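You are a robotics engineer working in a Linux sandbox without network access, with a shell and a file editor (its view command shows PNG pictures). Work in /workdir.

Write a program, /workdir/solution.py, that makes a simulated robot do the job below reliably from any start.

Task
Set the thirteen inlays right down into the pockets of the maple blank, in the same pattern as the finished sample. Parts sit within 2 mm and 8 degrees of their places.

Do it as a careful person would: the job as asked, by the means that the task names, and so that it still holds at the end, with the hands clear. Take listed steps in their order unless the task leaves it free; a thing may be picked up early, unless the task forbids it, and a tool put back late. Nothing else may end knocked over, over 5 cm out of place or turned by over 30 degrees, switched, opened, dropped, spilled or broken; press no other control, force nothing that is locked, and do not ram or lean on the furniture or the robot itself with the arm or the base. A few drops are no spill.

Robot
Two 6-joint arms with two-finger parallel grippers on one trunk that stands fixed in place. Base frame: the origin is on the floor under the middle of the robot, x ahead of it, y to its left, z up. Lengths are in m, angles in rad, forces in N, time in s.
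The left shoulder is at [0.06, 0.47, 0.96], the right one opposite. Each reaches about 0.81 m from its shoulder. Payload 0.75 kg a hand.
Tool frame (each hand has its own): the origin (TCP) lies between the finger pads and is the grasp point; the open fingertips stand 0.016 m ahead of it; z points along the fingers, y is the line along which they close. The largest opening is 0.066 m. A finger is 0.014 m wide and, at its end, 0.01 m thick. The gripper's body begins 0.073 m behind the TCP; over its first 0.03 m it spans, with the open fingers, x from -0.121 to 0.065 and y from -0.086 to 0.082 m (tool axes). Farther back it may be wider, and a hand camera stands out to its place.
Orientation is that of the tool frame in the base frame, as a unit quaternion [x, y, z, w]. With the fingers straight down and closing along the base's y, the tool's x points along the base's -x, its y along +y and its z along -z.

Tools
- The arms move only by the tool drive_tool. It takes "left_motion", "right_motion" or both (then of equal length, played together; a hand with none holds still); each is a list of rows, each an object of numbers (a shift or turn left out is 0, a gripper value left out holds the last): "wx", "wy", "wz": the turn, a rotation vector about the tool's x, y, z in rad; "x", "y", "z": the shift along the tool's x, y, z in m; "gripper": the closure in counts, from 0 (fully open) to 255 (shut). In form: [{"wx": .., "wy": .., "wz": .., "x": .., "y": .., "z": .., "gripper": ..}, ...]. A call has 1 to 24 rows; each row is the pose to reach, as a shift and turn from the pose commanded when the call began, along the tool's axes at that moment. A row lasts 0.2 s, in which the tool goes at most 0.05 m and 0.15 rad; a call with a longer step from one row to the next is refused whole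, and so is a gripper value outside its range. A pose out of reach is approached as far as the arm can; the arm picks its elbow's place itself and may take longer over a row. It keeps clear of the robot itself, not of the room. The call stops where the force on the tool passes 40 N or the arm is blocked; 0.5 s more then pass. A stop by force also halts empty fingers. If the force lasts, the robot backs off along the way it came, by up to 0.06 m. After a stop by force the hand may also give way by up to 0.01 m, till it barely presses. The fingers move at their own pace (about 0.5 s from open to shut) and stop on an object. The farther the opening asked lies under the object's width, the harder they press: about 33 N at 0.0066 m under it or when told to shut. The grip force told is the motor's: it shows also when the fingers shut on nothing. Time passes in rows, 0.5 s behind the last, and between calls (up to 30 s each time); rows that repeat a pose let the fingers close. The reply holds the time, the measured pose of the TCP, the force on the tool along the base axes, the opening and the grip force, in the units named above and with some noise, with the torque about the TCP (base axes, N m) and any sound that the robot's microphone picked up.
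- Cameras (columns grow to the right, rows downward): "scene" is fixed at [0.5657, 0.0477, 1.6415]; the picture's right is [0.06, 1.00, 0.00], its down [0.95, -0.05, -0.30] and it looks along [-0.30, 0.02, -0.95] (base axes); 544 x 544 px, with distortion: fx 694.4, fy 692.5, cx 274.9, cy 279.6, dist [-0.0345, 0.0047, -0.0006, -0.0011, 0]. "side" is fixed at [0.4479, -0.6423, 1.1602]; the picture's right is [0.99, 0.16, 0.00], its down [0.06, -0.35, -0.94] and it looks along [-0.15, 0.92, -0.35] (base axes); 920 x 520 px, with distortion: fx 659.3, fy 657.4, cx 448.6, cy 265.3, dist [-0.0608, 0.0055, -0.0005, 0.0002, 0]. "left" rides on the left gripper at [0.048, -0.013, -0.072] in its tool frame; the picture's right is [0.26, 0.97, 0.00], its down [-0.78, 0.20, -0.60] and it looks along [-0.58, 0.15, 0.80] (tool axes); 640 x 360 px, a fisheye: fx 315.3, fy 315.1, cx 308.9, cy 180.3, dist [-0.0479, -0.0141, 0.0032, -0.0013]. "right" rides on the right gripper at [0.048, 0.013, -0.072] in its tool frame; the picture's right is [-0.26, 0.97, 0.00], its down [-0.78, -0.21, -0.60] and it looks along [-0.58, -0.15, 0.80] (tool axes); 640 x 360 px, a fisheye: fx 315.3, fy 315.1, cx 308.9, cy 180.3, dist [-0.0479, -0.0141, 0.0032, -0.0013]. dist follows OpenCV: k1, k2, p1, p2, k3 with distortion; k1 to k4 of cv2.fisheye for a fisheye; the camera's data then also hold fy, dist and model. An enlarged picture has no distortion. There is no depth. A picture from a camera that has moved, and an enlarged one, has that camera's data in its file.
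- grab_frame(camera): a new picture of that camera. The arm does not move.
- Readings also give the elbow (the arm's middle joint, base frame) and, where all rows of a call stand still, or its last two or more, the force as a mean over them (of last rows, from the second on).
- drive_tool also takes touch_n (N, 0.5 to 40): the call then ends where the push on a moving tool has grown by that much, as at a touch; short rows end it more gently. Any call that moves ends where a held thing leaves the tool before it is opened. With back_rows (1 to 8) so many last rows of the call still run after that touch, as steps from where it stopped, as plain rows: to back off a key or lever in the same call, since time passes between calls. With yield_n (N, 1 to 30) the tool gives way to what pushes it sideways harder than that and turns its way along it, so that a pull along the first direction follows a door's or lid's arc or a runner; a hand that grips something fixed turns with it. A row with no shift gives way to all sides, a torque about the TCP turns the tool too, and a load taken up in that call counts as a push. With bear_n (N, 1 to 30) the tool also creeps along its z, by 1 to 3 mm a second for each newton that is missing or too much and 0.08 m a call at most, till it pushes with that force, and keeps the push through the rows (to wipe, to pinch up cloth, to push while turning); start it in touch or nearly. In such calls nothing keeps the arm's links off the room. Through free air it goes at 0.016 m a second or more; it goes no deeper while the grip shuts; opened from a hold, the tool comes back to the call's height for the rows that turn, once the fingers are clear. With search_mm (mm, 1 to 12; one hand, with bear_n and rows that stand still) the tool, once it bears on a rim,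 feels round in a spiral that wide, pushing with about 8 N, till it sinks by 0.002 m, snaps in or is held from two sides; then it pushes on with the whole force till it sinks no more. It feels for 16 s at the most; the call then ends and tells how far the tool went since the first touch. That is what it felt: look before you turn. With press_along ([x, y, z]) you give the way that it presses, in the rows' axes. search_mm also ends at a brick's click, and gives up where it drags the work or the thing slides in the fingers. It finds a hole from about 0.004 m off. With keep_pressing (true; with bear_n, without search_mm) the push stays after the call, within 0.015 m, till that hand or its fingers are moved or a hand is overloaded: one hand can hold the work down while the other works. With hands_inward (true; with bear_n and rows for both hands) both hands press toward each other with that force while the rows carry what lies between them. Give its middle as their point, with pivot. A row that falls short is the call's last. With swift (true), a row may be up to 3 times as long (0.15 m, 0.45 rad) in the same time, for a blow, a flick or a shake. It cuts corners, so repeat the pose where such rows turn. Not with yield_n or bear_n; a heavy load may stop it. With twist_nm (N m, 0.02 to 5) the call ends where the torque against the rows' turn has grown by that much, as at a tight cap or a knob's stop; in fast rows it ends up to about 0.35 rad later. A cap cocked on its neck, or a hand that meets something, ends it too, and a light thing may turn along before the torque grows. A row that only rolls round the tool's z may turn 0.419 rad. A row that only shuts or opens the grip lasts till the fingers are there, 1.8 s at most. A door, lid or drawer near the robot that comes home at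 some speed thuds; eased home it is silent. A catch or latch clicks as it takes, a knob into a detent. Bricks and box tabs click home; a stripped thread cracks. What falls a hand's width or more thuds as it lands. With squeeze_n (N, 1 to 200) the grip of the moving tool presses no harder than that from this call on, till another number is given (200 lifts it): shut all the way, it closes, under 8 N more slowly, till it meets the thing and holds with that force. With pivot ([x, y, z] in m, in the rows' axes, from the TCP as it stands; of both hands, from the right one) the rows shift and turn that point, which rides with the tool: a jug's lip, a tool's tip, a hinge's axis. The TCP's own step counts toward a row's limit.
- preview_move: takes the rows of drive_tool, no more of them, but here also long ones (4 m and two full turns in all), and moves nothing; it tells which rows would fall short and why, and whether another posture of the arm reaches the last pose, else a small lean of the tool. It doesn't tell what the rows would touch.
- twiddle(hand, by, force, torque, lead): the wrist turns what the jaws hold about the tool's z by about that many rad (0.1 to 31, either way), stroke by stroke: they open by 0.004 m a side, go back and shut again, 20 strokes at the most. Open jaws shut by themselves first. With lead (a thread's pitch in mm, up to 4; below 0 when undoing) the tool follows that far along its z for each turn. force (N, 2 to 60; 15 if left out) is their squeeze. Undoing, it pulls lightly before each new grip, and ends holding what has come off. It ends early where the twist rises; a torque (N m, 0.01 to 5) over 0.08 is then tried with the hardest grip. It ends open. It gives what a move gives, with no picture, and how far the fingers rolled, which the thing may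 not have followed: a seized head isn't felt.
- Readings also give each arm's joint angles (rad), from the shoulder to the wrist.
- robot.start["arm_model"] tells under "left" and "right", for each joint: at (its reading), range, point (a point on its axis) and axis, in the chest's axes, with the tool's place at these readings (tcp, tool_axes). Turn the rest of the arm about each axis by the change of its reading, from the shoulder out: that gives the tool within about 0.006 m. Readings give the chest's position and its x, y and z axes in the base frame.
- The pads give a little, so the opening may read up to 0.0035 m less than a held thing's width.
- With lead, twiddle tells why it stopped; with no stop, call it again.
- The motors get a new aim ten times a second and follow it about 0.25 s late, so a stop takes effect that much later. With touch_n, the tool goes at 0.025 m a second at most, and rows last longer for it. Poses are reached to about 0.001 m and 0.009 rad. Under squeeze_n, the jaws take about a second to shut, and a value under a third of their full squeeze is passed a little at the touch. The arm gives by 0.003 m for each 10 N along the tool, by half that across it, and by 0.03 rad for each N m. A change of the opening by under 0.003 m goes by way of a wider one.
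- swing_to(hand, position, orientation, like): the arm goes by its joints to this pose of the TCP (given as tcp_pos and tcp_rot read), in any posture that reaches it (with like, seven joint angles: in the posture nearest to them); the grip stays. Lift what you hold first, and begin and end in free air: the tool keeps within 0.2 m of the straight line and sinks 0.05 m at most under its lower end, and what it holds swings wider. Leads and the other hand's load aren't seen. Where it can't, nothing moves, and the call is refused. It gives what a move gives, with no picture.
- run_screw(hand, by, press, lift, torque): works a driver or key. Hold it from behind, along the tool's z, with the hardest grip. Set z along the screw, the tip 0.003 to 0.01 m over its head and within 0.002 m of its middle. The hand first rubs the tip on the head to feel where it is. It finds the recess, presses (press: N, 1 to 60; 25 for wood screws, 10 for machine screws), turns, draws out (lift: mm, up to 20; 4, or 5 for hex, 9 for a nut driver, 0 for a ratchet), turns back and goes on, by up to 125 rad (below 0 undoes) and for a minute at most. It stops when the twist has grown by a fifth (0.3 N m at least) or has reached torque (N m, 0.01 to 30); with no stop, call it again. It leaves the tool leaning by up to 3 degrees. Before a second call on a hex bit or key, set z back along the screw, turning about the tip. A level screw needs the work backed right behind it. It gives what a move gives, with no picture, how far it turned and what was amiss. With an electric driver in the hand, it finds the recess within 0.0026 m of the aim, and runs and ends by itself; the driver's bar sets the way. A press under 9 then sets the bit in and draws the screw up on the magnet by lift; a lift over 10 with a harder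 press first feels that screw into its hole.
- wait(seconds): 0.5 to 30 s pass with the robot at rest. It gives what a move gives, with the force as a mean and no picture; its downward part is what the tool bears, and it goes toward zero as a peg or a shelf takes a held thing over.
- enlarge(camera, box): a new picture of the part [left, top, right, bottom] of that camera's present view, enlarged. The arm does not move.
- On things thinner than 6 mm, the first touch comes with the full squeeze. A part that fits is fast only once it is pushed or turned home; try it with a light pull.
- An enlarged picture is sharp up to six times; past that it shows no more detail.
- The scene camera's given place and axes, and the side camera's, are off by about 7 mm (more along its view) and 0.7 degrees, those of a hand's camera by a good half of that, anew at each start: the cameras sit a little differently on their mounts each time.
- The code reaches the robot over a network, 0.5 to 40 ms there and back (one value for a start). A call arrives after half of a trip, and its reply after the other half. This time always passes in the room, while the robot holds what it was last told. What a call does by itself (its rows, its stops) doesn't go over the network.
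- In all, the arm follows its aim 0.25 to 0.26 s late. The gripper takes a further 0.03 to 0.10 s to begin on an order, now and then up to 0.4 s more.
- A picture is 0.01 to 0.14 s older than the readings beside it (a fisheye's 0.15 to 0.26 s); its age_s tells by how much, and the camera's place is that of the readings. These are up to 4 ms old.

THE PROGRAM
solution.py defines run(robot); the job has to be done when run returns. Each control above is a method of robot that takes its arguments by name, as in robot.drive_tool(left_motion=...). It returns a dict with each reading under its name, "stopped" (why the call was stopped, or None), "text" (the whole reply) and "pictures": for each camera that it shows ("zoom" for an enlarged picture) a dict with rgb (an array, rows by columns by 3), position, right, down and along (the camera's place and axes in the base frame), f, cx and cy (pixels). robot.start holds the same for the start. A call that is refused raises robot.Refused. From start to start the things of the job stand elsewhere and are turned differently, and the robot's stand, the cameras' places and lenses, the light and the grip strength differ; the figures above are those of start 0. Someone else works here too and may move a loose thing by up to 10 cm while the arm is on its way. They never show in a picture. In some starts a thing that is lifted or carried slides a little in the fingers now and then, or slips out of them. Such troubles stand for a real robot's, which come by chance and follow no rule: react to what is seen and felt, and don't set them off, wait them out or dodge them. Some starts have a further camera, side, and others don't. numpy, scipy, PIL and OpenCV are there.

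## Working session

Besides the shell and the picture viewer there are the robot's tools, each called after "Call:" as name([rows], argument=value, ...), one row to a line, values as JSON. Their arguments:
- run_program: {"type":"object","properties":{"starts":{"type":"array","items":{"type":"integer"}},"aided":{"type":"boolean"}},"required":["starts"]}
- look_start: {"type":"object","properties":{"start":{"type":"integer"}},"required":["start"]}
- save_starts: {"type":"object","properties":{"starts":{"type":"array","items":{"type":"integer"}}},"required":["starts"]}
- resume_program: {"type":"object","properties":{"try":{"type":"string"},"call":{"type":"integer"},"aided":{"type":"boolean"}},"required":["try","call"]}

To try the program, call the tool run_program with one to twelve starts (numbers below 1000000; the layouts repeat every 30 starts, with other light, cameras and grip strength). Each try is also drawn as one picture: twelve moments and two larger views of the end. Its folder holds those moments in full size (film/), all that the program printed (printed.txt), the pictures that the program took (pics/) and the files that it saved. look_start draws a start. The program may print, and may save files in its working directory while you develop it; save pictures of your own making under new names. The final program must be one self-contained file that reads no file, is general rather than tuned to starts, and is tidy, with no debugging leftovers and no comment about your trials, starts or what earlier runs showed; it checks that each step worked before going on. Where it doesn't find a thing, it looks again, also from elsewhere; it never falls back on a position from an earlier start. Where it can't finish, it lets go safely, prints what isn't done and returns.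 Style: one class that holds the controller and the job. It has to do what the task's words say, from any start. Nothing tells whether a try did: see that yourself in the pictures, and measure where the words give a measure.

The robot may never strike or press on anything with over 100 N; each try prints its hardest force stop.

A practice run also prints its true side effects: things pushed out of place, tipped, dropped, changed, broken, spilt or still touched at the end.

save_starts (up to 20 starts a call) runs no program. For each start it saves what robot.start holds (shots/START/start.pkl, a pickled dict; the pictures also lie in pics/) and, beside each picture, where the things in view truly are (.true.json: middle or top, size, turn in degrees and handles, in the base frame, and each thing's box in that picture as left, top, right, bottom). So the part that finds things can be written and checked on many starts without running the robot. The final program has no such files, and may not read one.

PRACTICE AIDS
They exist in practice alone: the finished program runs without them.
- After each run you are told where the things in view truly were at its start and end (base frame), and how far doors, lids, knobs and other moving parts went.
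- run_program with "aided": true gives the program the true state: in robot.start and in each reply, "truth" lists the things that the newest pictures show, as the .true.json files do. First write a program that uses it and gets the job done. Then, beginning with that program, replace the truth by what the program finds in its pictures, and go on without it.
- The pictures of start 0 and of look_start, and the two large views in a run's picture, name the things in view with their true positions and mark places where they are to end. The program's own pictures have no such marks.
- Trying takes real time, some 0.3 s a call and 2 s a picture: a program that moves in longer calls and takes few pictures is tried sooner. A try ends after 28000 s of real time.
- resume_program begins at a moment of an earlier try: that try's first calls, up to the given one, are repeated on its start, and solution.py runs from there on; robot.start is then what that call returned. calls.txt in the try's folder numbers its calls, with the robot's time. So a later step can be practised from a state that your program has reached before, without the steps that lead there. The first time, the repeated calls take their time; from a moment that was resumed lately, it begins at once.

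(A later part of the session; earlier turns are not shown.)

View /workdir/pics/m2.png

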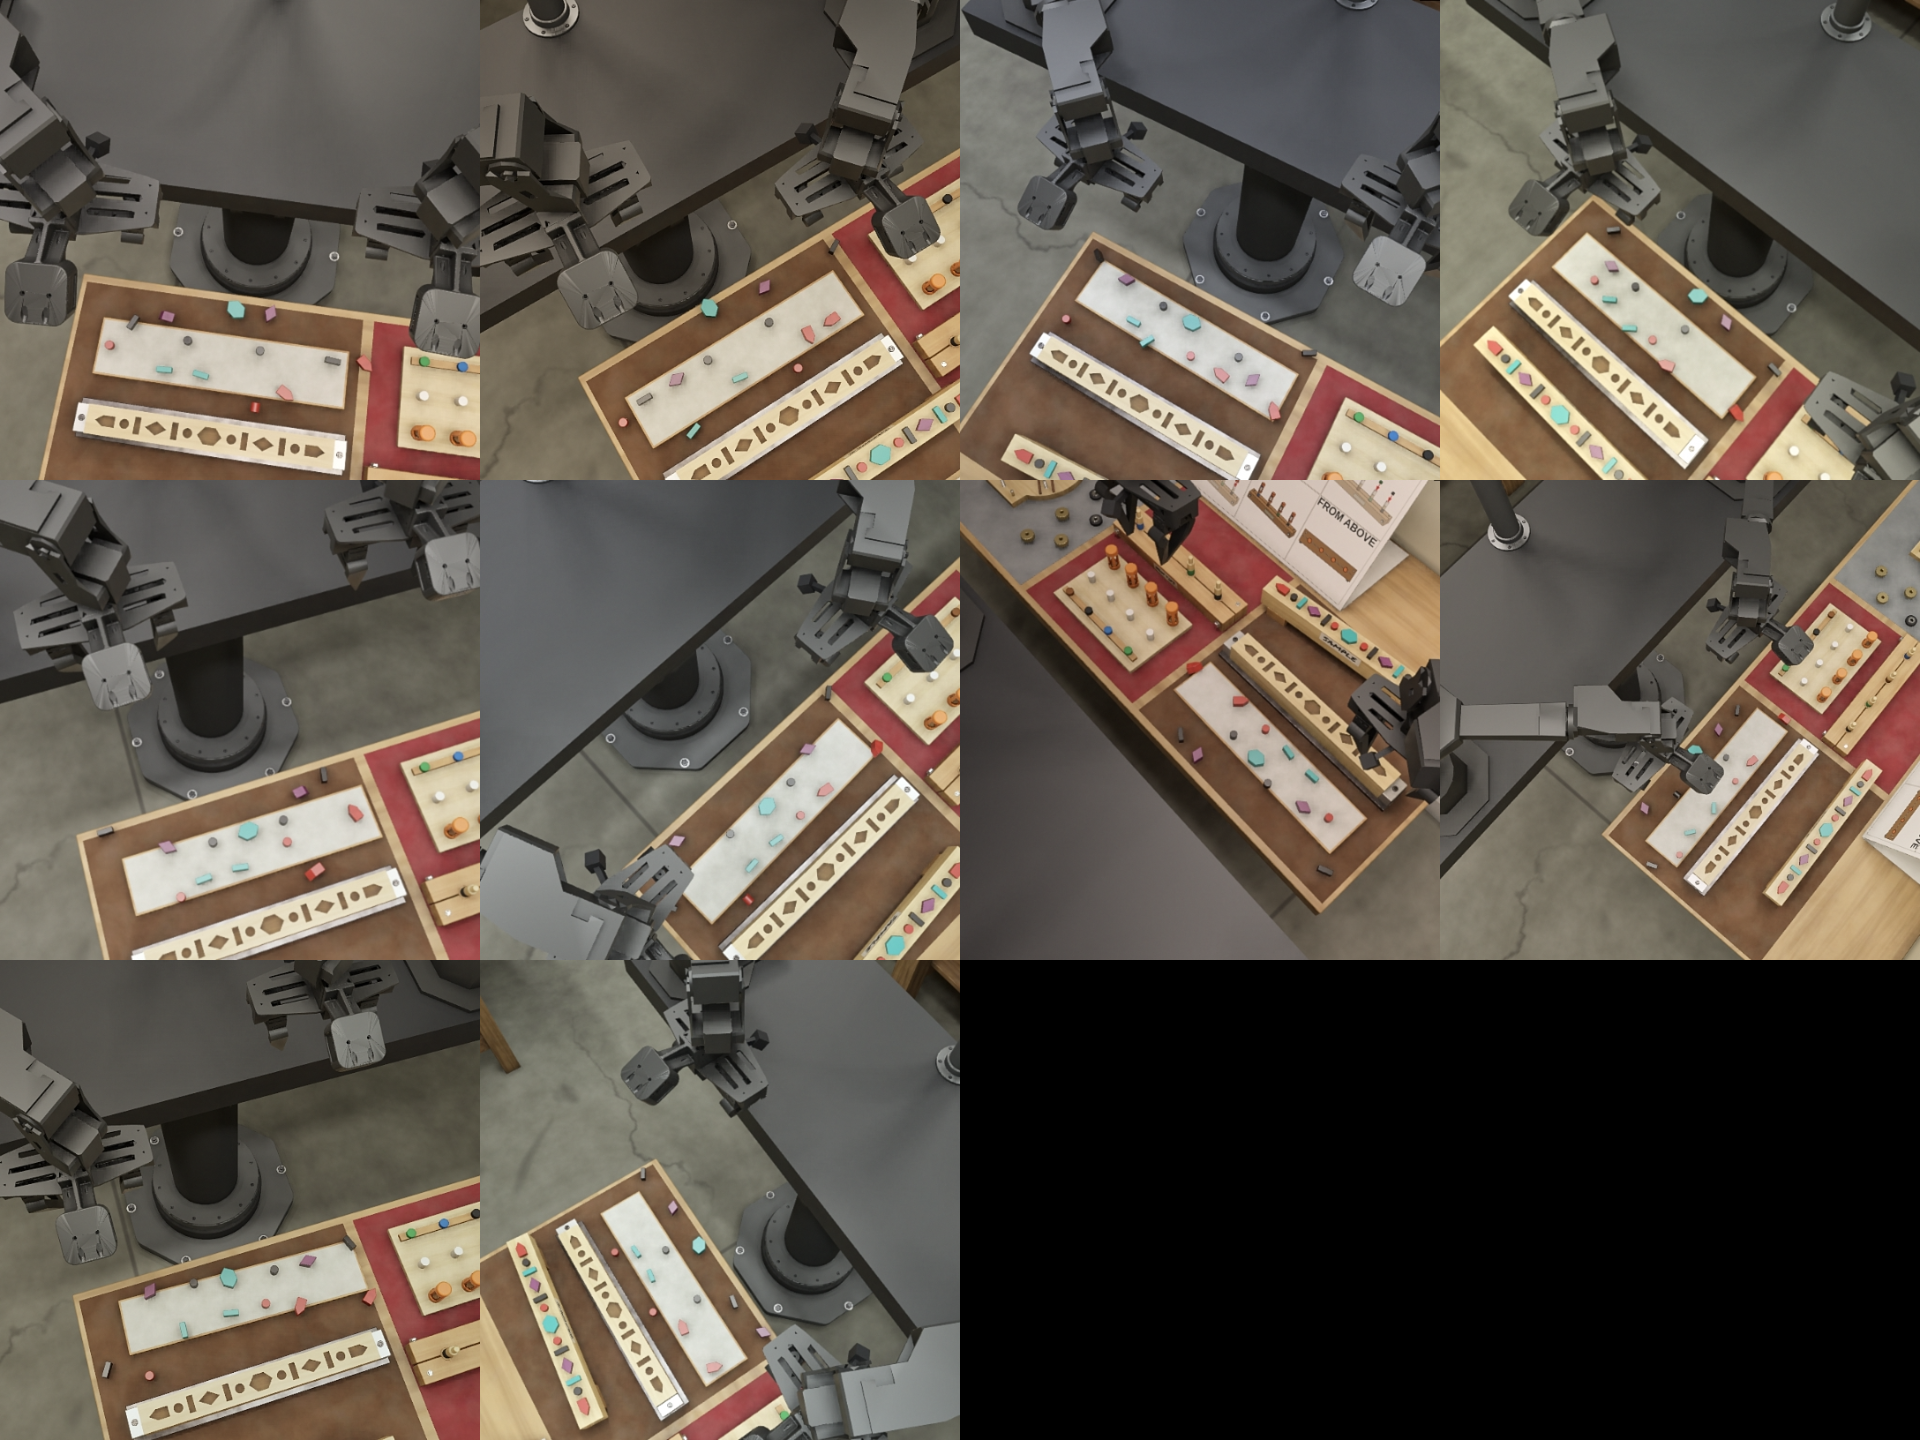

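```bash
cd /workdir; cat > solution.py <<'EOF'
import numpy as np, pickle
def run(robot):
    s=robot.start
    print(s.keys())
    print(s.get('arm_model'))
    for t in s['truth']['things'] if isinstance(s['truth'],dict) else s['truth']: print(t)
    print([m for m in dir(robot) if not m.startswith('_')])
    out={'start':s}
    T=s['truth']['things'] if isinstance(s['truth'],dict) else s['truth']
    r=robot.enlarge(camera='scene',box=[100,320,440,544])
    print(r['text']); print({k:(v if k!='rgb' else v.shape) for k,v in r['pictures']['zoom'].items()})
    r=robot.enlarge(camera='scene',box=[360,400,450,490])
    print({k:(v if k!='rgb' else v.shape) for k,v in r['pictures']['zoom'].items()})
    r=robot.enlarge(camera='scene',box=[190,410,280,520])
    print({k:(v if k!='rgb' else v.shape) for k,v in r['pictures']['zoom'].items()})
    r=robot.enlarge(camera='side',box=[430,300,780,520])
    print({k:(v if k!='rgb' else v.shape) for k,v in r['pictures']['zoom'].items()})
    r=robot.enlarge(camera='side',box=[500,390,650,480])
    print({k:(v if k!='rgb' else v.shape) for k,v in r['pictures']['zoom'].items()})
    r=robot.enlarge(camera='side',box=[640,370,790,480])
    r=robot.enlarge(camera='left',box=[100,20,340,280])
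    print({k:(v if k!='rgb' else v.shape) for k,v in r['pictures']['zoom'].items()})
    r=robot.drive_tool(left_motion=[{'z':0.04,'x':-0.02},{'z':0.08,'x':-0.04},{'z':0.12,'x':-0.06,'gripper':200}])
    print(r['text'],r.keys(),r['pictures'].keys())
    r=robot.grab_frame(camera='left')
    print(r['text'],r.keys(),r['pictures'].keys())
    r=robot.enlarge(camera='left',box=[0,0,640,360])
    print({k:(v if k!='rgb' else v.shape) for k,v in r['pictures']['zoom'].items()})
    r=robot.preview_move(left_motion=[{'z':0.14,'x':-0.4}])
    print(r)
    pickle.dump(s,open('start_full.pkl','wb'))
EOF
```

```text
(no output)
```

Call:
run_program(starts=[0], aided=true)

```text
start 0: the program ran to its end; ended at 3 s after 11 calls; force stops 0; side effects: none; picture: runs/003_start0/film.png
truly, at the start (base frame, m): red arrow inlay middle [0.491, 0.116, 0.753], turned -89.0 degrees; black dot inlay middle [0.428, 0.087, 0.753], turned 86.0 degrees; teal bar inlay middle [0.497, -0.043, 0.752], turned 112.0 degrees; purple diamond inlay middle [0.428, -0.069, 0.753], turned 100.0 degrees; black bar inlay middle [0.373, 0.195, 0.746], turned 6.0 degrees; red dot inlay middle [0.473, 0.061, 0.753], turned 91.0 degrees; teal lozenge inlay middle [0.366, 0.012, 0.746], turned -81.0 degrees; red dot inlay middle [0.473, -0.095, 0.753], turned 82.0 degrees; black bar inlay middle [0.379, -0.107, 0.746], turned 77.0 degrees; purple diamond inlay middle [0.391, 0.119, 0.746], turned -174.0 degrees; teal bar inlay middle [0.473, 0.009, 0.753], turned -10.0 degrees; black dot inlay middle [0.415, -0.027, 0.753], turned 159.0 degrees; red arrow inlay middle [0.505, 0.219, 0.747], turned 112.0 degrees; green cue tip middle [0.412, 0.319, 0.761], turned -90.0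 degrees; white ferrule middle [0.46, 0.319, 0.759], turned -90.0 degrees; felt-topped inlay board middle [0.451, 0.035, 0.743], turned -90.0 degrees
truly, at the end (base frame, m): red arrow inlay middle [0.491, 0.116, 0.753], turned -89.0 degrees; black dot inlay middle [0.428, 0.087, 0.753], turned 86.0 degrees; teal bar inlay middle [0.497, -0.043, 0.752], turned 112.0 degrees; purple diamond inlay middle [0.428, -0.069, 0.753], turned 100.0 degrees; black bar inlay middle [0.373, 0.195, 0.746], turned 6.0 degrees; red dot inlay middle [0.473, 0.061, 0.753], turned 91.0 degrees; teal lozenge inlay middle [0.366, 0.012, 0.746], turned -81.0 degrees; red dot inlay middle [0.473, -0.095, 0.753], turned 82.0 degrees; black bar inlay middle [0.379, -0.107, 0.746], turned 77.0 degrees; purple diamond inlay middle [0.391, 0.119, 0.746], turned -174.0 degrees; teal bar inlay middle [0.473, 0.009, 0.753], turned -10.0 degrees; black dot inlay middle [0.415, -0.027, 0.753], turned 159.0 degrees; red arrow inlay middle [0.505, 0.219, 0.747], turned 112.0 degrees; green cue tip middle [0.412, 0.319, 0.761], turned -90.0 degrees; white ferrule middle [0.46, 0.319, 0.759], turned -90.0 degrees; felt-topped inlay board middle [0.451, 0.035, 0.743], turned -90.0 degrees
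d (1 is at the shoulder); short by 0.209 m and 0.0 rad; no clear posture reaches the last pose from here)', 'truth': [{'name': 'red arrow inlay', 'centre': [0.491, 0.116, 0.753], 'size': [0.026, 0.014, 0.013], 'yaw': -89.0, 'tilt': 0, 'foot_top_z': [0.747, 0.76]}, {'name': 'black dot inlay', 'centre': [0.428, 0.087, 0.753], 'size': [0.012, 0.012, 0.013], 'yaw': 86.0, 'tilt': 0, 'foot_top_z': [0.747, 0.76]}, {'name': 'teal bar inlay', 'centre': [0.497, -0.043, 0.752], 'size': [0.008, 0.022, 0.013], 'yaw': 112.0, 'tilt': 37, 'foot_top_z': [0.739, 0.764]}, {'name': 'purple diamond inlay', 'centre': [0.428, -0.069, 0.753], 'size': [0.028, 0.018, 0.013], 'yaw': 100.0, 'tilt': 0, 'foot_top_z': [0.747, 0.76]}, {'name': 'black bar inlay', 'centre': [0.373, 0.195, 0.746], 'size': [0.008, 0.022, 0.013], 'yaw': 6.0, 'tilt': 0, 'foot_top_z': [0.74, 0.753]}, {'name': 'red dot inlay', 'centre': [0.473, 0.061, 0.753], 'size': [0.012, 0.012, 0.013], 'yaw': 91.0, 'tilt': 0, 'foot_top_z': [0.747, 0.76]}, {'name': 'teal lozenge inlay', 'centre': [0.366, 0.012, 0.746], 'size': [0.032, 0.022, 0.013], 'yaw': -81.0, 'tilt': 0, 'foot_top_z': [0.74, 0.753]}, {'name': 'red dot inlay', 'centre': [0.473, -0.095, 0.753], 'size': [0.012, 0.012, 0.013], 'yaw': 82.0, 'tilt': 0, 'foot_top_z': [0.747, 0.76]}, {'name': 'black bar inlay', 'centre': [0.379, -0.107, 0.746], 'size': [0.008, 0.022, 0.013], 'yaw': 77.0, 'tilt': 0, 'foot_top_z': [0.74, 0.753]}, {'name': 'purple diamond inlay', 'centre': [0.391, 0.119, 0.746], 'size': [0.028, 0.018, 0.013], 'yaw': -174.0, 'tilt': 0, 'foot_top_z': [0.74, 0.753]}, {'name': 'teal bar inlay', 'centre': [0.473, 0.009, 0.753], 'size': [0.008, 0.022, 0.013], 'yaw': -10.0, 'tilt': 0, 'foot_top_z': [0.747, 0.76]}, {'name': 'black dot inlay', 'centre': [0.415, -0.027, 0.753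], 'size': [0.012, 0.012, 0.013], 'yaw': 159.0, 'tilt': 0, 'foot_top_z': [0.747, 0.76]}, {'name': 'red arrow inlay', 'centre': [0.505, 0.219, 0.747], 'size': [0.026, 0.014, 0.013], 'yaw': 112.0, 'tilt': 90, 'foot_top_z': [0.74, 0.754]}, {'name': 'green cue tip', 'centre': [0.412, 0.319, 0.761], 'size': [0.014, 0.014, 0.008], 'yaw': -90.0, 'tilt': 0, 'foot_top_z': [0.757, 0.765]}, {'name': 'white ferrule', 'centre': [0.46, 0.319, 0.759], 'size': [0.013, 0.013, 0.019], 'yaw': -90.0, 'tilt': 0, 'foot_top_z': [0.75, 0.769]}, {'name': 'felt-topped inlay board', 'centre': [0.451, 0.035, 0.743], 'size': [0.36, 0.082, 0.007], 'yaw': -90.0, 'tilt': 0, 'foot_top_z': [0.74, 0.747]}], 'pictures': {}}
```

```bash
cd /workdir; ls -R runs; cut -c1-1800 runs/003_start0/printed.txt | grep -v "^{'name"; cat runs/003_start0/calls.txt | cut -c1-200
```

```text
runs:
003_start0

runs/003_start0:
calls.txt
film
film.png
pics
printed.txt
solution.py
start_full.pkl

runs/003_start0/film:
00_0s.png
01_0s.png
02_0s.png
03_0s.png
04_0s.png
05_0s.png
06_3s.png
07_3s.png
08_3s.png
09_3s.png
10_3s.png
11_3s.png

runs/003_start0/pics:
000_left.json
000_left.png
000_right.json
000_right.png
000_scene.json
000_scene.png
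000_side.json
000_side.png
001_zoom.json
001_zoom.png
002_zoom.json
002_zoom.png
003_zoom.json
003_zoom.png
004_zoom.json
004_zoom.png
005_zoom.json
005_zoom.png
006_zoom.json
006_zoom.png
007_zoom.json
007_zoom.png
009_left.json
009_left.png
010_zoom.json
010_zoom.png
dict_keys(['stopped', 'text', 'clock', 'left_tcp_pos', 'left_tcp_rot', 'left_ft_force', 'left_ft_torque', 'left_opening', 'left_gripper_force', 'left_joint angles', 'left_elbow', 'right_tcp_pos', 'right_tcp_rot', 'right_ft_force', 'right_ft_torque', 'right_opening', 'right_gripper_force', 'right_joint angles', 'right_elbow', 'chest position', 'chest axes', 'truth', 'pictures', 'arm_model'])
{'left': {'at': [0.87197, 0.10315, 0.0, 1.44688, 0.0014, 1.61391, 0.869], 'range': [[-3.05433, 3.05433], [-1.81514, 1.22173], [0.0, 0.0], [0.03491, 3.10669], [-3.05433, 3.05433], [-1.8326, 2.19911], [-3.05433, 3.05433]], 'point': [[0.06, 0.47, -0.048], [0.06, 0.47, 0.0], [0.06, 0.47, 0.0], [0.118, 0.401, 0.2923], [0.2466, 0.2479, 0.2964], [0.3109, 0.1714, 0.2985], [0.3093, 0.173, 0.1938]], 'axis': [[0.0, 0.0, -1.0], [0.7656, 0.6433, 0.0], [0.0, 0.0, 0.0], [0.7656, 0.6433, 0.0], [-0.6431, 0.7655, -0.0208], [0.7656, 0.6433, -0.0015], [0.0155, -0.0161, 0.9998]], 'slides': [False, False, False, False, False, False, False], 'tcp': [0.3079, 0.1746, 0.0988], 'tool_axes': [[-0.9999, 0.0021, 0.0147], [0.0023, 0.9999, 0.0161], [-0.0147, 0.0161, -0.9998]]}, 'right': {'at': [1.06221, 0.32568, 0.0, 1.17722, 0.00227, 1.66068, 1.05453], 'range': [[-3.05433, 3.05433], [-1.81514, 1.22173], [0.0, 0.0], [0.03491, 3.10669], [-3.05433, 3.05433], [-1.8326, 2.19911], [-3.05433, 3.05433]], 'point': [[0.06, -0.47, -0.0481], [0.06, -0.47, 0.0], [0.06, -0.47, 0.0], [0.1342, -0.3369, 0.2652], [0.2314, -0.1626, 0.2788], [0.28, -0.0755, 0.2856], [0.2787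, -0.0774, 0.1808]], 'axis': [[0.0, 0.0, 1.0], [-0.8734, 0.487, 0.0], [0.0, 0.0, 0.0], [-0.8734, 0.487, 0.0], [0.4859, 0.8714, 0.0679], [-0.8735, 0.4869, 0.0022], [-0.0126, -0.0181, -0.9998]], 'slides': [False, False, False, False, False, False, False], 'tcp': [0.2775, -0.0791, 0.0859], 'tool_axes': [[-0.9999, -0.0069, 0.0119], [-0.0071, 0.9998, -0.018], [-0.0118, -0.018, -0.9998]]}}
['Refused', 'start']
1.59 times; it has an f, cx and cy of its own
{'position': array([0.5657, 0.0477, 1.6415]), 'right': array([0.0553, 0.9985, 0.    ]), 'down': array([ 0.9517, -0.0527, -0.3023]), 'along': array([-0.3019,  0.0167, -0.9532]), 'f': 1102.7, 'cx': 279.4, 'cy': 93.7, 'age_s': 0.11, 'rgb': (544, 544, 3)}
{'position': array([0.5657, 0.0477, 1.6415]), 'right': array([0.0553, 0.9985, 0.    ]), 'down': array([ 0.9517, -0.0527, -0.3023]), 'along': array([-0.3019,  0.0167, -0.9532]), 'f': 4134.3, 'cx': -506.9, 'cy': -720.3, 'age_s': 0.094, 'rgb': (544, 544, 3)}
{'position': array([0.5657, 0.0477, 1.6415]), 'right': array([0.0553, 0.9985, 0.    ]), 'down': array([ 0.9517, -0.0527, -0.3023]), 'along': array([-0.3019,  0.0167, -0.9532]), 'f': 3394.2, 'cx': 467.3, 'cy': -640.3, 'age_s': 0.058, 'rgb': (544, 544, 3)}
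{'position': array([ 0.4479, -0.6423,  1.1602]), 'right': array([0.9879, 0.1554, 0.    ]), 'down': array([ 0.0551, -0.3499, -0.9352]), 'along': array([-0.1453,  0.9238, -0.3542]), 'f': 1500.8, 'cx': 94.5, 'cy': -79.3, 'age_s': 0.073, 'rgb': (518, 920, 3)}
{'position': array([ 0.4479, -0.6423,  1.1602]), 'right': array([0.9879, 0.1554, 0.    ]), 'down': array([ 0.0551, -0.3499, -0.9352]), 'along': array([-0.1453,  0.9238, -0.3542]), 'f': 3680.6, 'cx': -253.2, 'cy': -700.0, 'age_s': 0.067, 'rgb': (518, 920, 3)}
{'position': array([0.2633, 0.1598, 1.1306]), 'right': array([-0.2531,  0.9673,  0.0157]), 'down': array([0.7827, 0.1952, 0.5909]), 'along': array([ 0.5685,  0.1618, -0.8066]), 'f': 563.7, 'cx': 555.6, 'cy': 409.6, 'age_s': 0.173, 'rgb': (640, 640, 3)}
clock: 2.9
left_tcp_pos: [0.3655, 0.171, 0.9429]
left_tcp_rot: [0.003, 1.0, 0.005, -0.006]
left_ft_force: [-1.6, 0.5, -0.6]
left_ft_torque: [-0.02, -0.01, 0.06]
left_opening: 0.0141
left_gripper_force: 0.0
left_joint angles: [0.771, 0.293, 0.0, 1.573, 0.002, 1.293, 0.768]
left_elbow: [0.164, 0.3709, 1.2316]
right_tcp_pos: [0.2778, -0.0803, 1.0464]
right_tcp_rot: [-0.004, 1.0, -0.01, -0.007]
right_ft_force: [-0.9, -1.7, -0.8]
right_ft_torque: [0.02, -0.05, -0.01]
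right_opening: 0.0661
right_gripper_force: 0.0
right_joint angles: [1.063, 0.326, 0.0, 1.176, 0.002, 1.665, 1.054]
right_elbow: [0.1323, -0.3383, 1.2281]
left joints allow a turn about the tool's z of: [3.665, -2.269]
chest position: [-0.0008, -0.0005, 0.9594]
chest axes: [[1.0, 0.0, 0.0], [0.0, 1.0, 0.0], [0.0, 0.0, 1.0]] dict_keys(['stopped', 'text', 'clock', 'left_tcp_pos', 'left_tcp_rot', 'left_ft_force', 'left_ft_torque', 'left_opening', 'left_gripper_force', 'left_joint angles', 'left_elbow', 'right_tcp_pos', 'right_tcp_rot', 'right_ft_force', 'right_ft_torque', 'right_opening', 'right_gripper_force', 'right_joint angles', 'right_elbow', "left joints allow a turn about the tool's z of", 'chest position', 'chest axes', 'truth', 'pictures']) dict_keys([])
taken dict_keys(['stopped', 'text', 'taken', 'truth', 'pictures']) dict_keys(['left'])
{'position': array([0.3208, 0.1572, 1.0152]), 'right': array([-0.2531,  0.9674,  0.0141]), 'down': array([0.7842, 0.1966, 0.5885]), 'along': array([ 0.5665,  0.1601, -0.8084]), 'f': 149.2, 'cx': 319.8, 'cy': 319.8, 'age_s': 0.177, 'rgb': (640, 640, 3)}
{'stopped': None, 'text': 'left hand would fall short: row 1 (row 1: joint 2 at its end (1 is at the shoulder); short by 0.209 m and 0.0 rad; no clear posture reaches the last pose from here)', 'left hand would fall short': 'row 1 (row 1: joint 2 at its end (1 is at the shoulder); short by 0.209 m and 0.0 rad; no clear posture reaches the last pose from here)', 'truth': [{'name': 'red arrow inlay', 'centre': [0.491, 0.116, 0.753], 'size': [0.026, 0.014, 0.013], 'yaw': -89.0, 'tilt': 0, 'foot_top_z': [0.747, 0.76]}, {'name': 'black dot inlay', 'centre': [0.428, 0.087, 0.753], 'size': [0.012, 0.012, 0.013], 'yaw': 86.0, 'tilt': 0, 'foot_top_z': [0.747, 0.76]}, {'name': 'teal bar inlay',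 'centre': [0.497, -0.043, 0.752], 'size': [0.008, 0.022, 0.013], 'yaw': 112.0, 'tilt': 37, 'foot_top_z': [0.739, 0.764]}, {'name': 'purple diamond inlay', 'centre': [0.428, -0.069, 0.753], 'size': [0.028, 0.018, 0.013], 'yaw': 100.0, 'tilt': 0, 'foot_top_z': [0.747, 0.76]}, {'name': 'black bar inlay', 'centre': [0.373, 0.195, 0.746], 'size': [0.008, 0.022, 0.013], 'yaw': 6.0, 'tilt': 0, 'foot_top_z': [0.74, 0.753]}, {'name': 'red dot inlay', 'centre': [0.473, 0.061, 0.753], 'size': [0.012, 0.012, 0.013], 'yaw': 91.0, 'tilt': 0, 'foot_top_z': [0.747, 0.76]}, {'name': 'teal lozenge inlay', 'centre': [0.366, 0.012, 0.746], 'size': [0.032, 0.022, 0.013], 'yaw': -81.0, 'tilt': 0, 'foot_top_z': [0.74, 0.753]}, {'name': 'red dot inlay', 'centre': [0.473, -0.095, 0.753], 'size': [0.012, 0.012, 0.013], 'yaw': 82.0, 'tilt': 0, 'foot_top_z': [0.747, 0.76]}, {'name': 'black bar inlay', 'centre': [0.379, -0.107, 0.746], 'size': [0.008, 0.022, 0.013], 'yaw': 77.0, 'tilt': 0, 'foot_top_z': [0.74, 0.753]}, {'name': 'purple diamond inlay', 'centre': [0.391, 0.119, 0.746], 'size': [0.028, 0.018, 0.013], 'ya
1 0.1 s enlarge
2 0.1 s enlarge
3 0.2 s enlarge
4 0.2 s enlarge
5 0.3 s enlarge
6 0.3 s enlarge
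7 0.4 s enlarge
8 2.9 s drive_tool
9 2.9 s grab_frame
10 2.9 s enlarge
11 3.0 s preview_move
```

```bash
cd /workdir; cat > mont.py <<'EOF'
import cv2, numpy as np, sys
def mont(files, out, cols=3, w=640, labels=None):
    ims=[]
    for k,f in enumerate(files):
        im=cv2.imread(f) if isinstance(f,str) else f
        s=w/im.shape[1]
        im=cv2.resize(im,(w,int(round(im.shape[0]*s))),interpolation=cv2.INTER_AREA if s<1 else cv2.INTER_CUBIC)
        lab=labels[k] if labels else (f.split('/')[-1] if isinstance(f,str) else '')
        cv2.putText(im,lab,(4,14),0,0.5,(0,255,255),1,cv2.LINE_AA)
        ims.append(im)
    rows=[]
    for i in range(0,len(ims),cols):
        r=ims[i:i+cols]; h=max(x.shape[0] for x in r)
        r=[np.pad(x,((0,h-x.shape[0]),(0,0),(0,0))) for x in r]
        while len(r)<cols: r.append(np.zeros((h,w,3),np.uint8))
        rows.append(np.hstack(r))
    cv2.imwrite(out,np.vstack(rows))
if __name__=='__main__':
    mont(sys.argv[4:],sys.argv[1],int(sys.argv[2]),int(sys.argv[3]))
EOF
P=runs/003_start0/pics; python3 mont.py pics/a.png 3 640 $P/00[1-7]_zoom.png $P/009_left.png $P/010_zoom.png
```

```text
(no output)
```

View /workdir/pics/a.png

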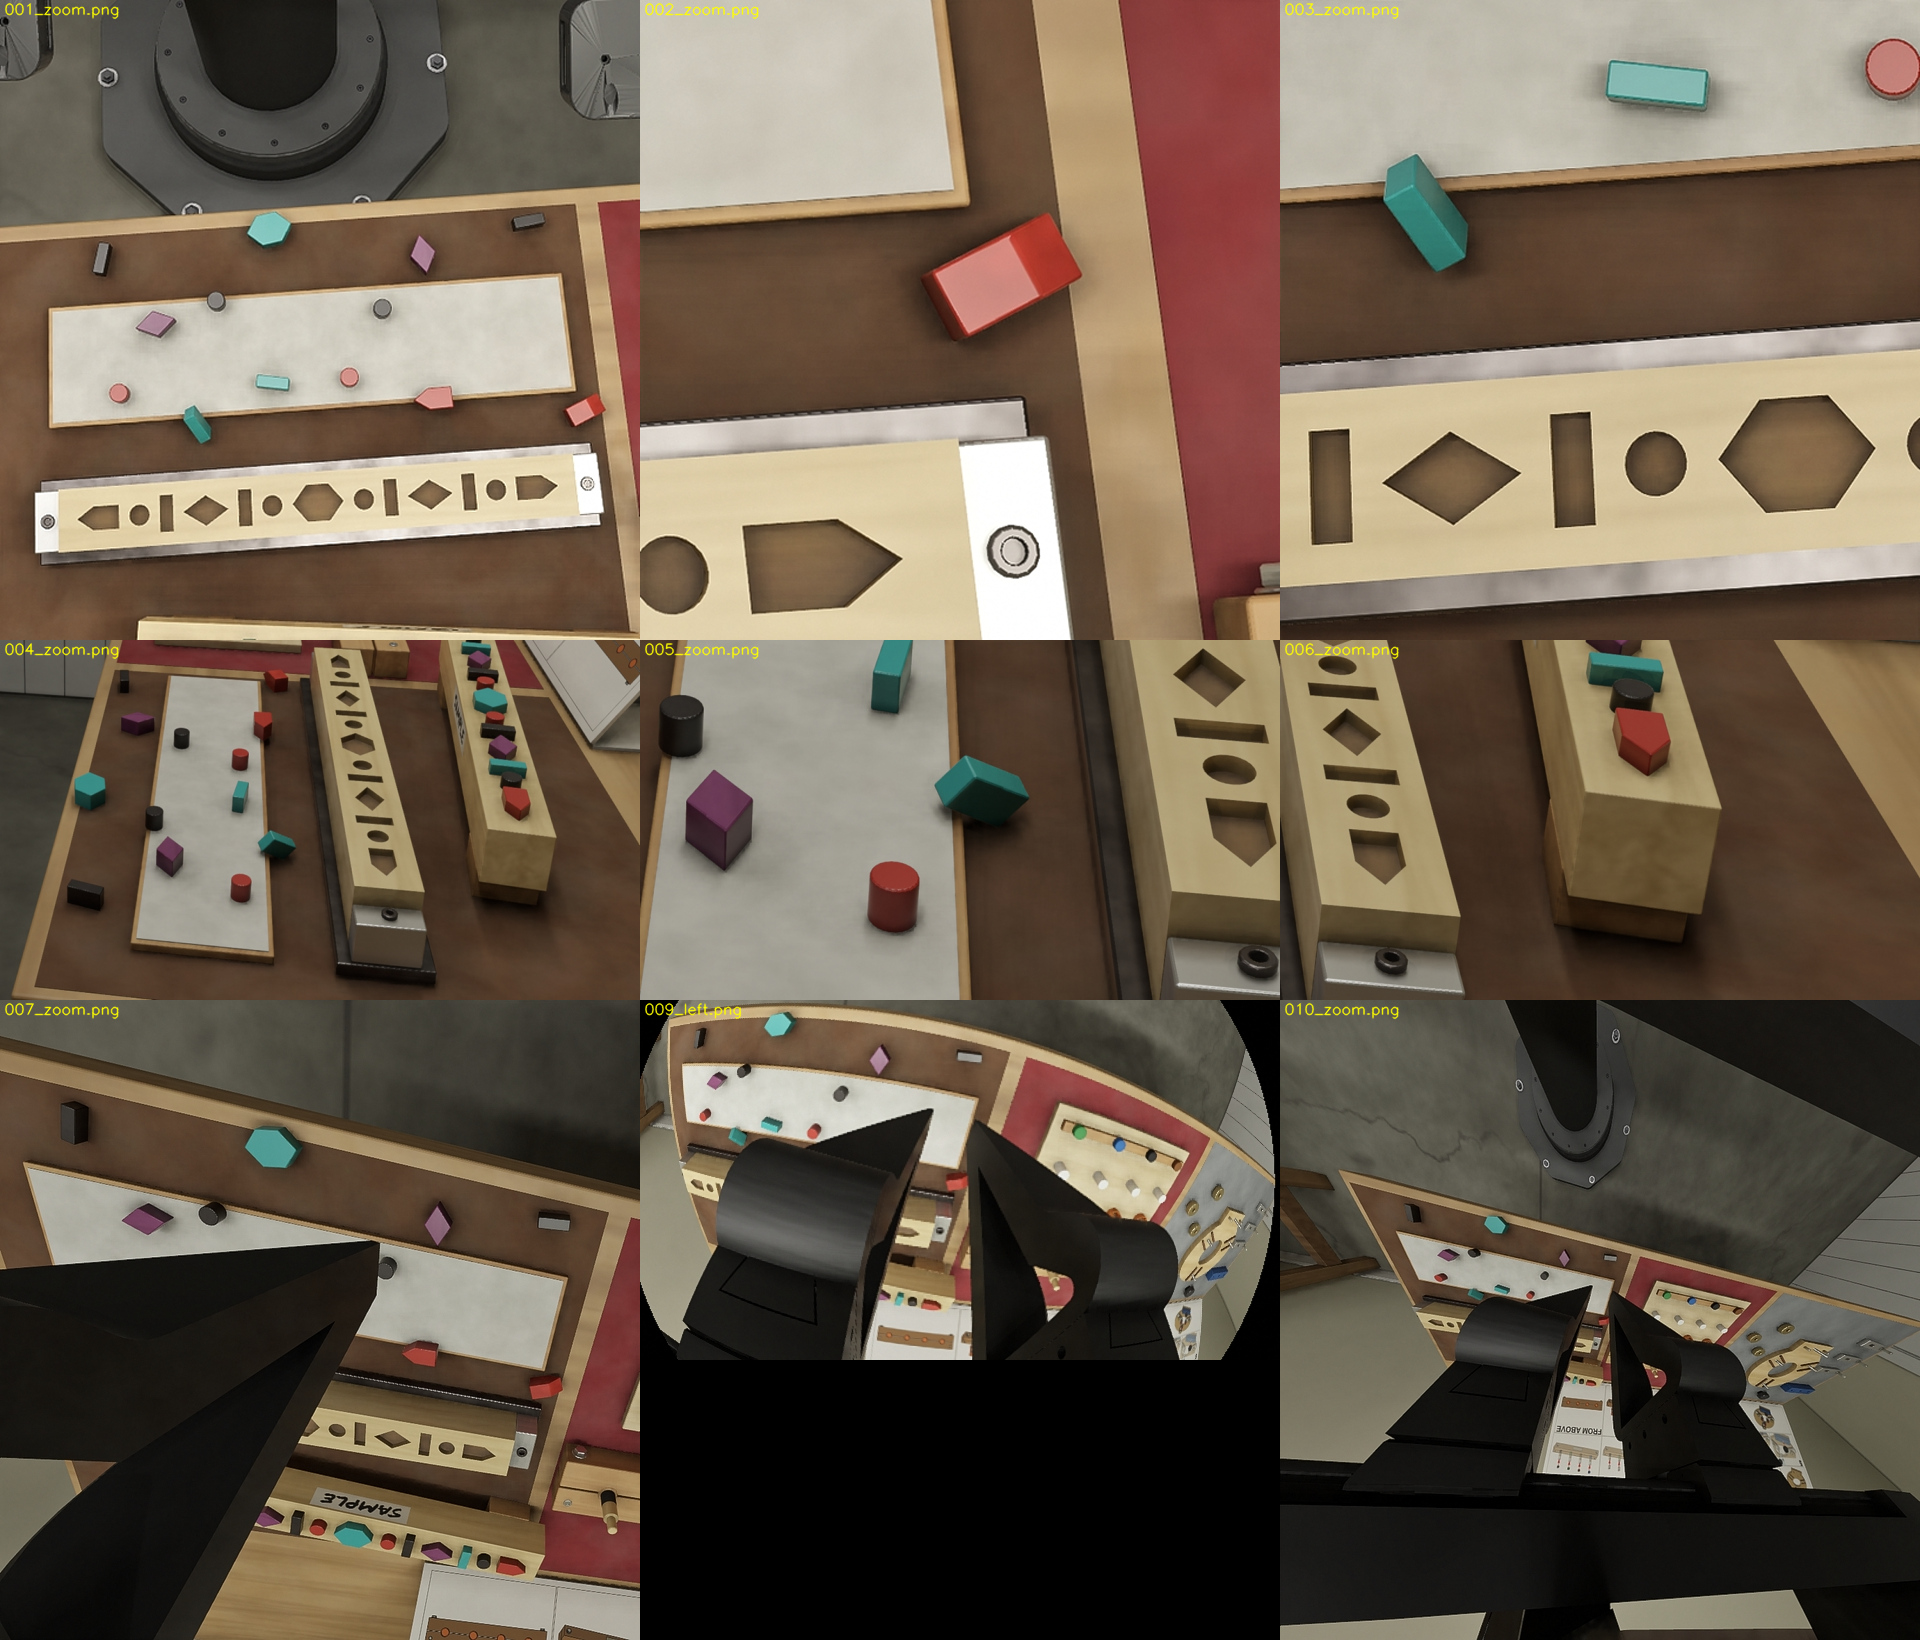

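```bash
cd /workdir; df -h . | tail -1; cat > dev.py <<'EOF'
import cv2, numpy as np, json, pickle, glob
from scipy.spatial.transform import Rotation as Rot
def load(png):
    d=json.load(open(png[:-4]+'.json'))
    d={k:(np.array(v) if isinstance(v,list) else v) for k,v in d.items()}
    d['rgb']=cv2.imread(png)[:,:,::-1].copy()
    return d
def camR(p):
    R=np.stack([p['right'],p['down'],p['along']],1)
    u,s,vt=np.linalg.svd(R); return u@vt
def proj(p,X):
    q=(np.asarray(X)-p['position'])@camR(p)
    return np.stack([p['f']*q[...,0]/q[...,2]+p['cx'],p['f']*q[...,1]/q[...,2]+p['cy']],-1)
def ray(p,uv):
    uv=np.asarray(uv,float)
    return np.stack([(uv[...,0]-p['cx'])/p['f'],(uv[...,1]-p['cy'])/p['f'],np.ones(uv.shape[:-1])],-1)@camR(p).T
def hit(p,uv,z):
    d=ray(p,uv); return p['position']+d*((z-p['position'][2])/d[...,2])[...,None]
EOF
python3 -c "
from dev import *
for n in (1,2,3):
    p=load(f'runs/003_start0/pics/00{n}_zoom.png')
    g=p['rgb'][:,:,0].astype(np.float32)
    g=cv2.resize(g,None,fx=4,fy=4,interpolation=cv2.INTER_CUBIC)
    m=(g<140).astype(np.uint8)
    cs,_=cv2.findContours(m,cv2.RETR_LIST,cv2.CHAIN_APPROX_NONE)
    for c in cs:
        X=hit(p,(c[:,0]+0.5)/4-0.5,0.788)[:,:2]*1000
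        a=cv2.contourArea(X.astype(np.float32))
        if 90<a<700 and abs(X[:,0].mean()-553)<25:
            ap=cv2.approxPolyDP(X.astype(np.float32),0.6,True)[:,0]
            ctr=(X.max(0)+X.min(0))/2
            print(n,np.round(ctr,1),np.round(X.max(0)-X.min(0),2),round(a), np.round(ap-ctr,1).tolist() if n>1 and len(ap)<8 else '')
"
```

```text
/dev/vda        252G  1.6G   80G   2% /
1 [554.9 -71.1] [12.19 12.19] 114 
1 [555.1 -96.9] [14.03 25.42] 281 
1 [553.9  12.4] [12.27 12.13] 114 
1 [554.3 -29.3] [17.73 27.38] 243 
1 [554.6 -54. ] [21.85  8.05] 166 
1 [555.5  41.7] [15.79 18.33] 205 
1 [554.   -4.7] [21.92  8.24] 168 
1 [553.1  70.2] [12.12 12.17] 114 
1 [553.4  41.2] [22.07 31.38] 488 
1 [552.1 154. ] [12.03 12.16] 114 
1 [552.5 112.1] [17.5  27.38] 243 
1 [552.9  87.3] [22.03  8.32] 165 
1 [551.8 179.9] [14.09 25.86] 284 
1 [552.3 136.9] [22.06  8.28] 167 
2 [552.2 154.6] [12.63 11.86] 119 
2 [551.9 180.2] [14.51 26.37] 301 [[-0.2, 13.2], [-7.2, 3.0], [-7.0, -13.1], [7.2, -13.0], [7.0, 3.1]]
3 [554.5 -29.2] [18.19 28.25] 259 [[-9.1, -0.2], [0.2, -14.1], [9.1, 0.2], [-0.3, 14.1]]
3 [554.   12.6] [12.71 12.6 ] 124 
3 [554.8 -53.9] [22.29  8.59] 182 [[-11.1, 3.9], [-10.9, -4.3], [11.1, -3.9], [11.0, 4.3]]
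3 [554.2  -4.4] [22.35  8.57] 182 [[-11.1, 4.0], [-10.9, -4.3], [11.1, -4.0], [11.0, 4.3]]
3 [553.6  41.5] [22.42 32.09] 511 [[-11.1, 7.0], [-11.0, -7.1], [0.1, -16.0], [11.2, -6.8], [11.0, 7.1], [-0.0, 16.0]]
```

```bash
cd /workdir; mkdir -p exp; cat > exp/base.py <<'EOF'
import numpy as np, pickle, time, cv2
from scipy.spatial.transform import Rotation as Rot
np.set_printoptions(precision=4,suppress=True,linewidth=200)
def unit(v): v=np.asarray(v,float); return v/np.linalg.norm(v)
def rv(v): return Rot.from_rotvec(v).as_matrix()
def toolR(az,tilt,up):
    """fingers lean by tilt toward azimuth az; up: camera on the upper side"""
    d=np.array([np.cos(az),np.sin(az),0]); z=d*np.sin(tilt)+np.array([0,0,-np.cos(tilt)])
    x=d*np.cos(tilt)+np.array([0,0,np.sin(tilt)])
    if not up: x=-x
    return np.stack([x,np.cross(z,x),z],1)
class B:
    def __init__(s,robot):
        s.r=robot; s.st=robot.start; s.log=[]
    def pose(s,h): return np.array(s.st[h+'_tcp_pos']),Rot.from_quat(s.st[h+'_tcp_rot']).as_matrix()
    def note(s,r,tag):
        s.st=r; s.log.append((tag,{k:v for k,v in r.items() if k not in('pictures',)}))
        if r['stopped']: print('STOP',tag,r['stopped'])
        return r
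    def rel(s,h,dp,dw=(0,0,0),g=None,step=0.03,hold=0,**k):
        p,R=s.pose(h); dp=R.T@np.asarray(dp,float); dw=R.T@np.asarray(dw,float)
        n=int(max(1,np.ceil(np.linalg.norm(dp)/step),np.ceil(np.linalg.norm(dw)/0.12)))
        rows=[dict(zip(('x','y','z','wx','wy','wz'),map(float,np.r_[dp,dw]*min(1,(i+1)/n)))) for i in range(n+hold)]
        if g is not None:
            for r in rows: r['gripper']=g
        return s.note(s.r.drive_tool(**{h+'_motion':rows},**k),('rel',h,dp,dw))
    def to(s,h,P,Q,**k):
        p,R=s.pose(h); return s.rel(h,np.asarray(P)-p,Rot.from_matrix(Q@R.T).as_rotvec(),**k)
    def swing(s,h,P,Q,like=None):
        k={} if like is None else {'like':list(map(float,like))}
        return s.note(s.r.swing_to(hand=h,position=list(map(float,P)),orientation=Rot.from_matrix(Q).as_quat().tolist(),**k),('swing',h,P,Q))
    def err(s,h,P,Q):
        p,R=s.pose(h); return np.round((p-P)*1000,1),np.round(np.degrees(Rot.from_matrix(R@Q.T).as_rotvec()),2)
    def zoom(s,c,box):
        r=s.r.enlarge(camera=c,box=[int(b) for b in box]); p=r['pictures']['zoom']
        s.log.append((('zoom',c,box),p)); return p
    def save(s): pickle.dump(s.log,open('log.pkl','wb'))
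EOF
cat > exp/e1.py <<'EOF'
def run(robot):
    b=B(robot); h='left'
    t0=time.time()
    b.swing('right',[0.25,-0.40,1.0],toolR(0,0,False)); print(b.st['text'])
    tip=np.array([0.553,0.081,0.81])
    for az,tilt,up in [(-0.6,0.3,False),(0,0.5,False),(0,0.8,False),(0,0.8,True),(0,0.5,True),(-0.9,0.6,True)]:
        Q=toolR(az,tilt,up); P=tip-Q[:,2]*0.016
        try:
            b.swing(h,P+[0,0,0.10],Q)
        except robot.Refused as e:
            print('refused',az,tilt,up,e); continue
        print('swing',az,tilt,up,b.err(h,P+[0,0,0.1],Q),b.st[h+'_joint angles'],b.st['clock'])
        b.rel(h,[0,0,-0.09],g=210)
        print(' down',b.err(h,P+[0,0,0.01],Q),b.st[h+'_joint angles'],b.st[h+'_ft_force'])
        for i in range(3):
            b.to(h,P,Q); print(' it',b.err(h,P,Q),b.st[h+'_ft_force'])
        b.zoom(h,[200,10,420,230])
        b.zoom('side',[380,130,780,480])
        b.rel(h,[0,0,0.10])
        print('time',time.time()-t0)
    Q=toolR(-0.6,0.4,False); P=tip+[0,0,0.03]
    b.swing(h,P+[0,0,0.08],Q); b.rel(h,[0,0,-0.08])
    p0,R0=b.pose(h)
    for i in range(4):
        b.note(robot.wait(seconds=1),'wait'); print('wait',b.err(h,p0,R0),b.st[h+'_joint angles'],b.st[h+'_ft_force'])
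    for ax in range(3):
        c=0
        for d in [1]*6+[-1]*12+[1]*6:
            v=np.zeros(3); v[ax]=d*0.001; c+=d
            b.rel(h,v); print(ax,c,b.err(h,p0,R0),b.st[h+'_joint angles'],b.st[h+'_ft_force'])
    print('time',time.time()-t0)
    b.save()
    try: print(open('/workdir/dev.py').read()[:50])
    except Exception as e: print(e)
EOF
cat exp/base.py exp/e1.py > solution.py
```

```text
(no output)
```

Call:
run_program(starts=[0])

```text
start 0: the program ran to its end; ended at 114 s after 127 calls; force stops 0; side effects: none; picture: runs/004_start0/film.png
truly, at the start (base frame, m): red arrow inlay middle [0.491, 0.116, 0.753], turned -89.0 degrees; black dot inlay middle [0.428, 0.087, 0.753], turned 86.0 degrees; teal bar inlay middle [0.497, -0.043, 0.752], turned 112.0 degrees; purple diamond inlay middle [0.428, -0.069, 0.753], turned 100.0 degrees; black bar inlay middle [0.373, 0.195, 0.746], turned 6.0 degrees; red dot inlay middle [0.473, 0.061, 0.753], turned 91.0 degrees; teal lozenge inlay middle [0.366, 0.012, 0.746], turned -81.0 degrees; red dot inlay middle [0.473, -0.095, 0.753], turned 82.0 degrees; black bar inlay middle [0.379, -0.107, 0.746], turned 77.0 degrees; purple diamond inlay middle [0.391, 0.119, 0.746], turned -174.0 degrees; teal bar inlay middle [0.473, 0.009, 0.753], turned -10.0 degrees; black dot inlay middle [0.415, -0.027, 0.753], turned 159.0 degrees; red arrow inlay middle [0.505, 0.219, 0.747], turned 112.0 degrees; green cue tip middle [0.412, 0.319, 0.761], turned -90.0 degrees; white ferrule middle [0.46, 0.319, 0.759], turned -90.0 degrees; felt-topped inlay board middle [0.451, 0.035, 0.743], turned -90.0 degrees
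truly, at the end (base frame, m): red arrow inlay middle [0.491, 0.116, 0.753], turned -89.0 degrees; black dot inlay middle [0.428, 0.087, 0.753], turned 86.0 degrees; teal bar inlay middle [0.497, -0.043, 0.752], turned 112.0 degrees; purple diamond inlay middle [0.428, -0.069, 0.753], turned 100.0 degrees; black bar inlay middle [0.373, 0.195, 0.746], turned 6.0 degrees; red dot inlay middle [0.473, 0.061, 0.753], turned 91.0 degrees; teal lozenge inlay middle [0.366, 0.012, 0.746], turned -81.0 degrees; red dot inlay middle [0.473, -0.095, 0.753], turned 82.0 degrees; black bar inlay middle [0.379, -0.107, 0.746], turned 77.0 degrees; purple diamond inlay middle [0.391, 0.119, 0.746], turned -174.0 degrees; teal bar inlay middle [0.473, 0.009, 0.753], turned -10.0 degrees; black dot inlay middle [0.415, -0.027, 0.753], turned 159.0 degrees; red arrow inlay middle [0.505, 0.219, 0.747], turned 112.0 degrees; pocketed maple blank middle [0.553, 0.035, 0.764], turned -90.0 degrees; finished inlay sample middle [0.65, 0.083, 0.774], turned -96.0 degrees; felt-topped inlay board middle [0.451, 0.035, 0.743], turned -90.0 degrees
 -1.3, -7.5]), array([ 0.73,  0.39, -0.  ])) [0.681, 0.883, 0.0, 0.981, -0.038, 0.915, 0.096] [2.8, -3.3, -0.5]
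2 5 (array([-5.4, -1.2, -7.5]), array([ 0.78,  0.49, -0.12])) [0.681, 0.883, 0.0, 0.983, -0.038, 0.915, 0.096] [2.8, -1.9, 0.1]
2 4 (array([-5.9, -1.5, -7.9]), array([0.71, 0.39, 0.1 ])) [0.681, 0.881, 0.0, 0.983, -0.038, 0.913, 0.096] [3.4, -2.9, -0.7]
2 3 (array([-5.8, -1.5, -7.9]), array([0.71, 0.39, 0.1 ])) [0.681, 0.881, 0.0, 0.984, -0.038, 0.913, 0.096] [2.3, -1.5, -0.3]
2 2 (array([-5.6, -1.6, -7.8]), array([0.71, 0.39, 0.1 ])) [0.681, 0.881, 0.0, 0.984, -0.038, 0.911, 0.096] [0.9, -1.4, -0.2]
2 1 (array([-5.6, -1.6, -7.8]), array([ 0.72,  0.27, -0.1 ])) [0.681, 0.881, 0.0, 0.984, -0.038, 0.911, 0.096] [-0.7, 1.4, 0.5]
2 0 (array([-5.5, -1.7, -7.7]), array([ 0.61,  0.3 , -0.13])) [0.681, 0.881, 0.0, 0.984, -0.038, 0.909, 0.096] [-1.2, 0.9, 0.6]
2 -1 (array([-5.6, -1.9, -7.7]), array([ 0.39,  0.35, -0.2 ])) [0.681, 0.881, 0.0, 0.984, -0.038, 0.906, 0.096] [0.5, -0.1, 0.7]
2 -2 (array([-5.1, -2.3, -7.6]), array([ 0.4 , -0.01, -0.16])) [0.679, 0.881, 0.0, 0.984, -0.038, 0.902, 0.096] [1.3, -1.3, 0.0]
2 -3 (array([-4.1, -3.6, -8. ]), array([ 0.38,  0.  , -0.05])) [0.679, 0.881, 0.0, 0.986, -0.038, 0.899, 0.096] [2.4, -1.7, 0.4]
2 -4 (array([-4.1, -3.5, -8.1]), array([ 0.38,  0.  , -0.05])) [0.679, 0.881, 0.0, 0.986, -0.038, 0.899, 0.096] [1.5, -1.3, 0.3]
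2 -5 (array([-4.1, -3.5, -8.2]), array([ 0.38,  0.  , -0.05])) [0.679, 0.881, 0.0, 0.986, -0.038, 0.897, 0.096] [-0.5, 0.2, -0.3]
2 -6 (array([-3.8, -3.7, -8.2]), array([ 0.24, -0.07, -0.07])) [0.679, 0.883, 0.0, 0.988, -0.038, 0.895, 0.096] [-0.4, 0.0, 0.2]
2 -5 (array([-3.8, -3.7, -8.3]), array([ 0.24, -0.07, -0.07])) [0.679, 0.883, 0.0, 0.988, -0.038, 0.895, 0.096] [0.5, -0.5, -0.1]
2 -4 (array([-3.8, -3.6, -8.5]), array([ 0.24, -0.07, -0.07])) [0.679, 0.883, 0.0, 0.988, -0.038, 0.895, 0.096] [1.2, -0.7, 0.4]
2 -3 (array([-3.9, -2.1, -8.2]), array([ 0.31,  0.16, -0.05])) [0.679, 0.883, 0.0, 0.988, -0.038, 0.899, 0.096] [-0.8, 1.3, 0.5]
2 -2 (array([-3.9, -2.1, -8.3]), array([ 0.31,  0.16, -0.05])) [0.679, 0.883, 0.0, 0.988, -0.038, 0.899, 0.096] [1.1, -0.9, -0.4]
2 -1 (array([-6.3, -0.5, -9.4]), array([ 0.54,  0.45, -0.15])) [0.679, 0.883, 0.0, 0.988, -0.038, 0.906, 0.096] [-0.1, 2.7, -0.5]
2 0 (array([-6.2, -0.6, -9.4]), array([ 0.54,  0.45, -0.15])) [0.679, 0.883, 0.0, 0.988, -0.038, 0.906, 0.096] [0.5, -0.9, -0.6]
time 74.88197875022888
import cv2, numpy as np, json, pickle, glob
from s
```

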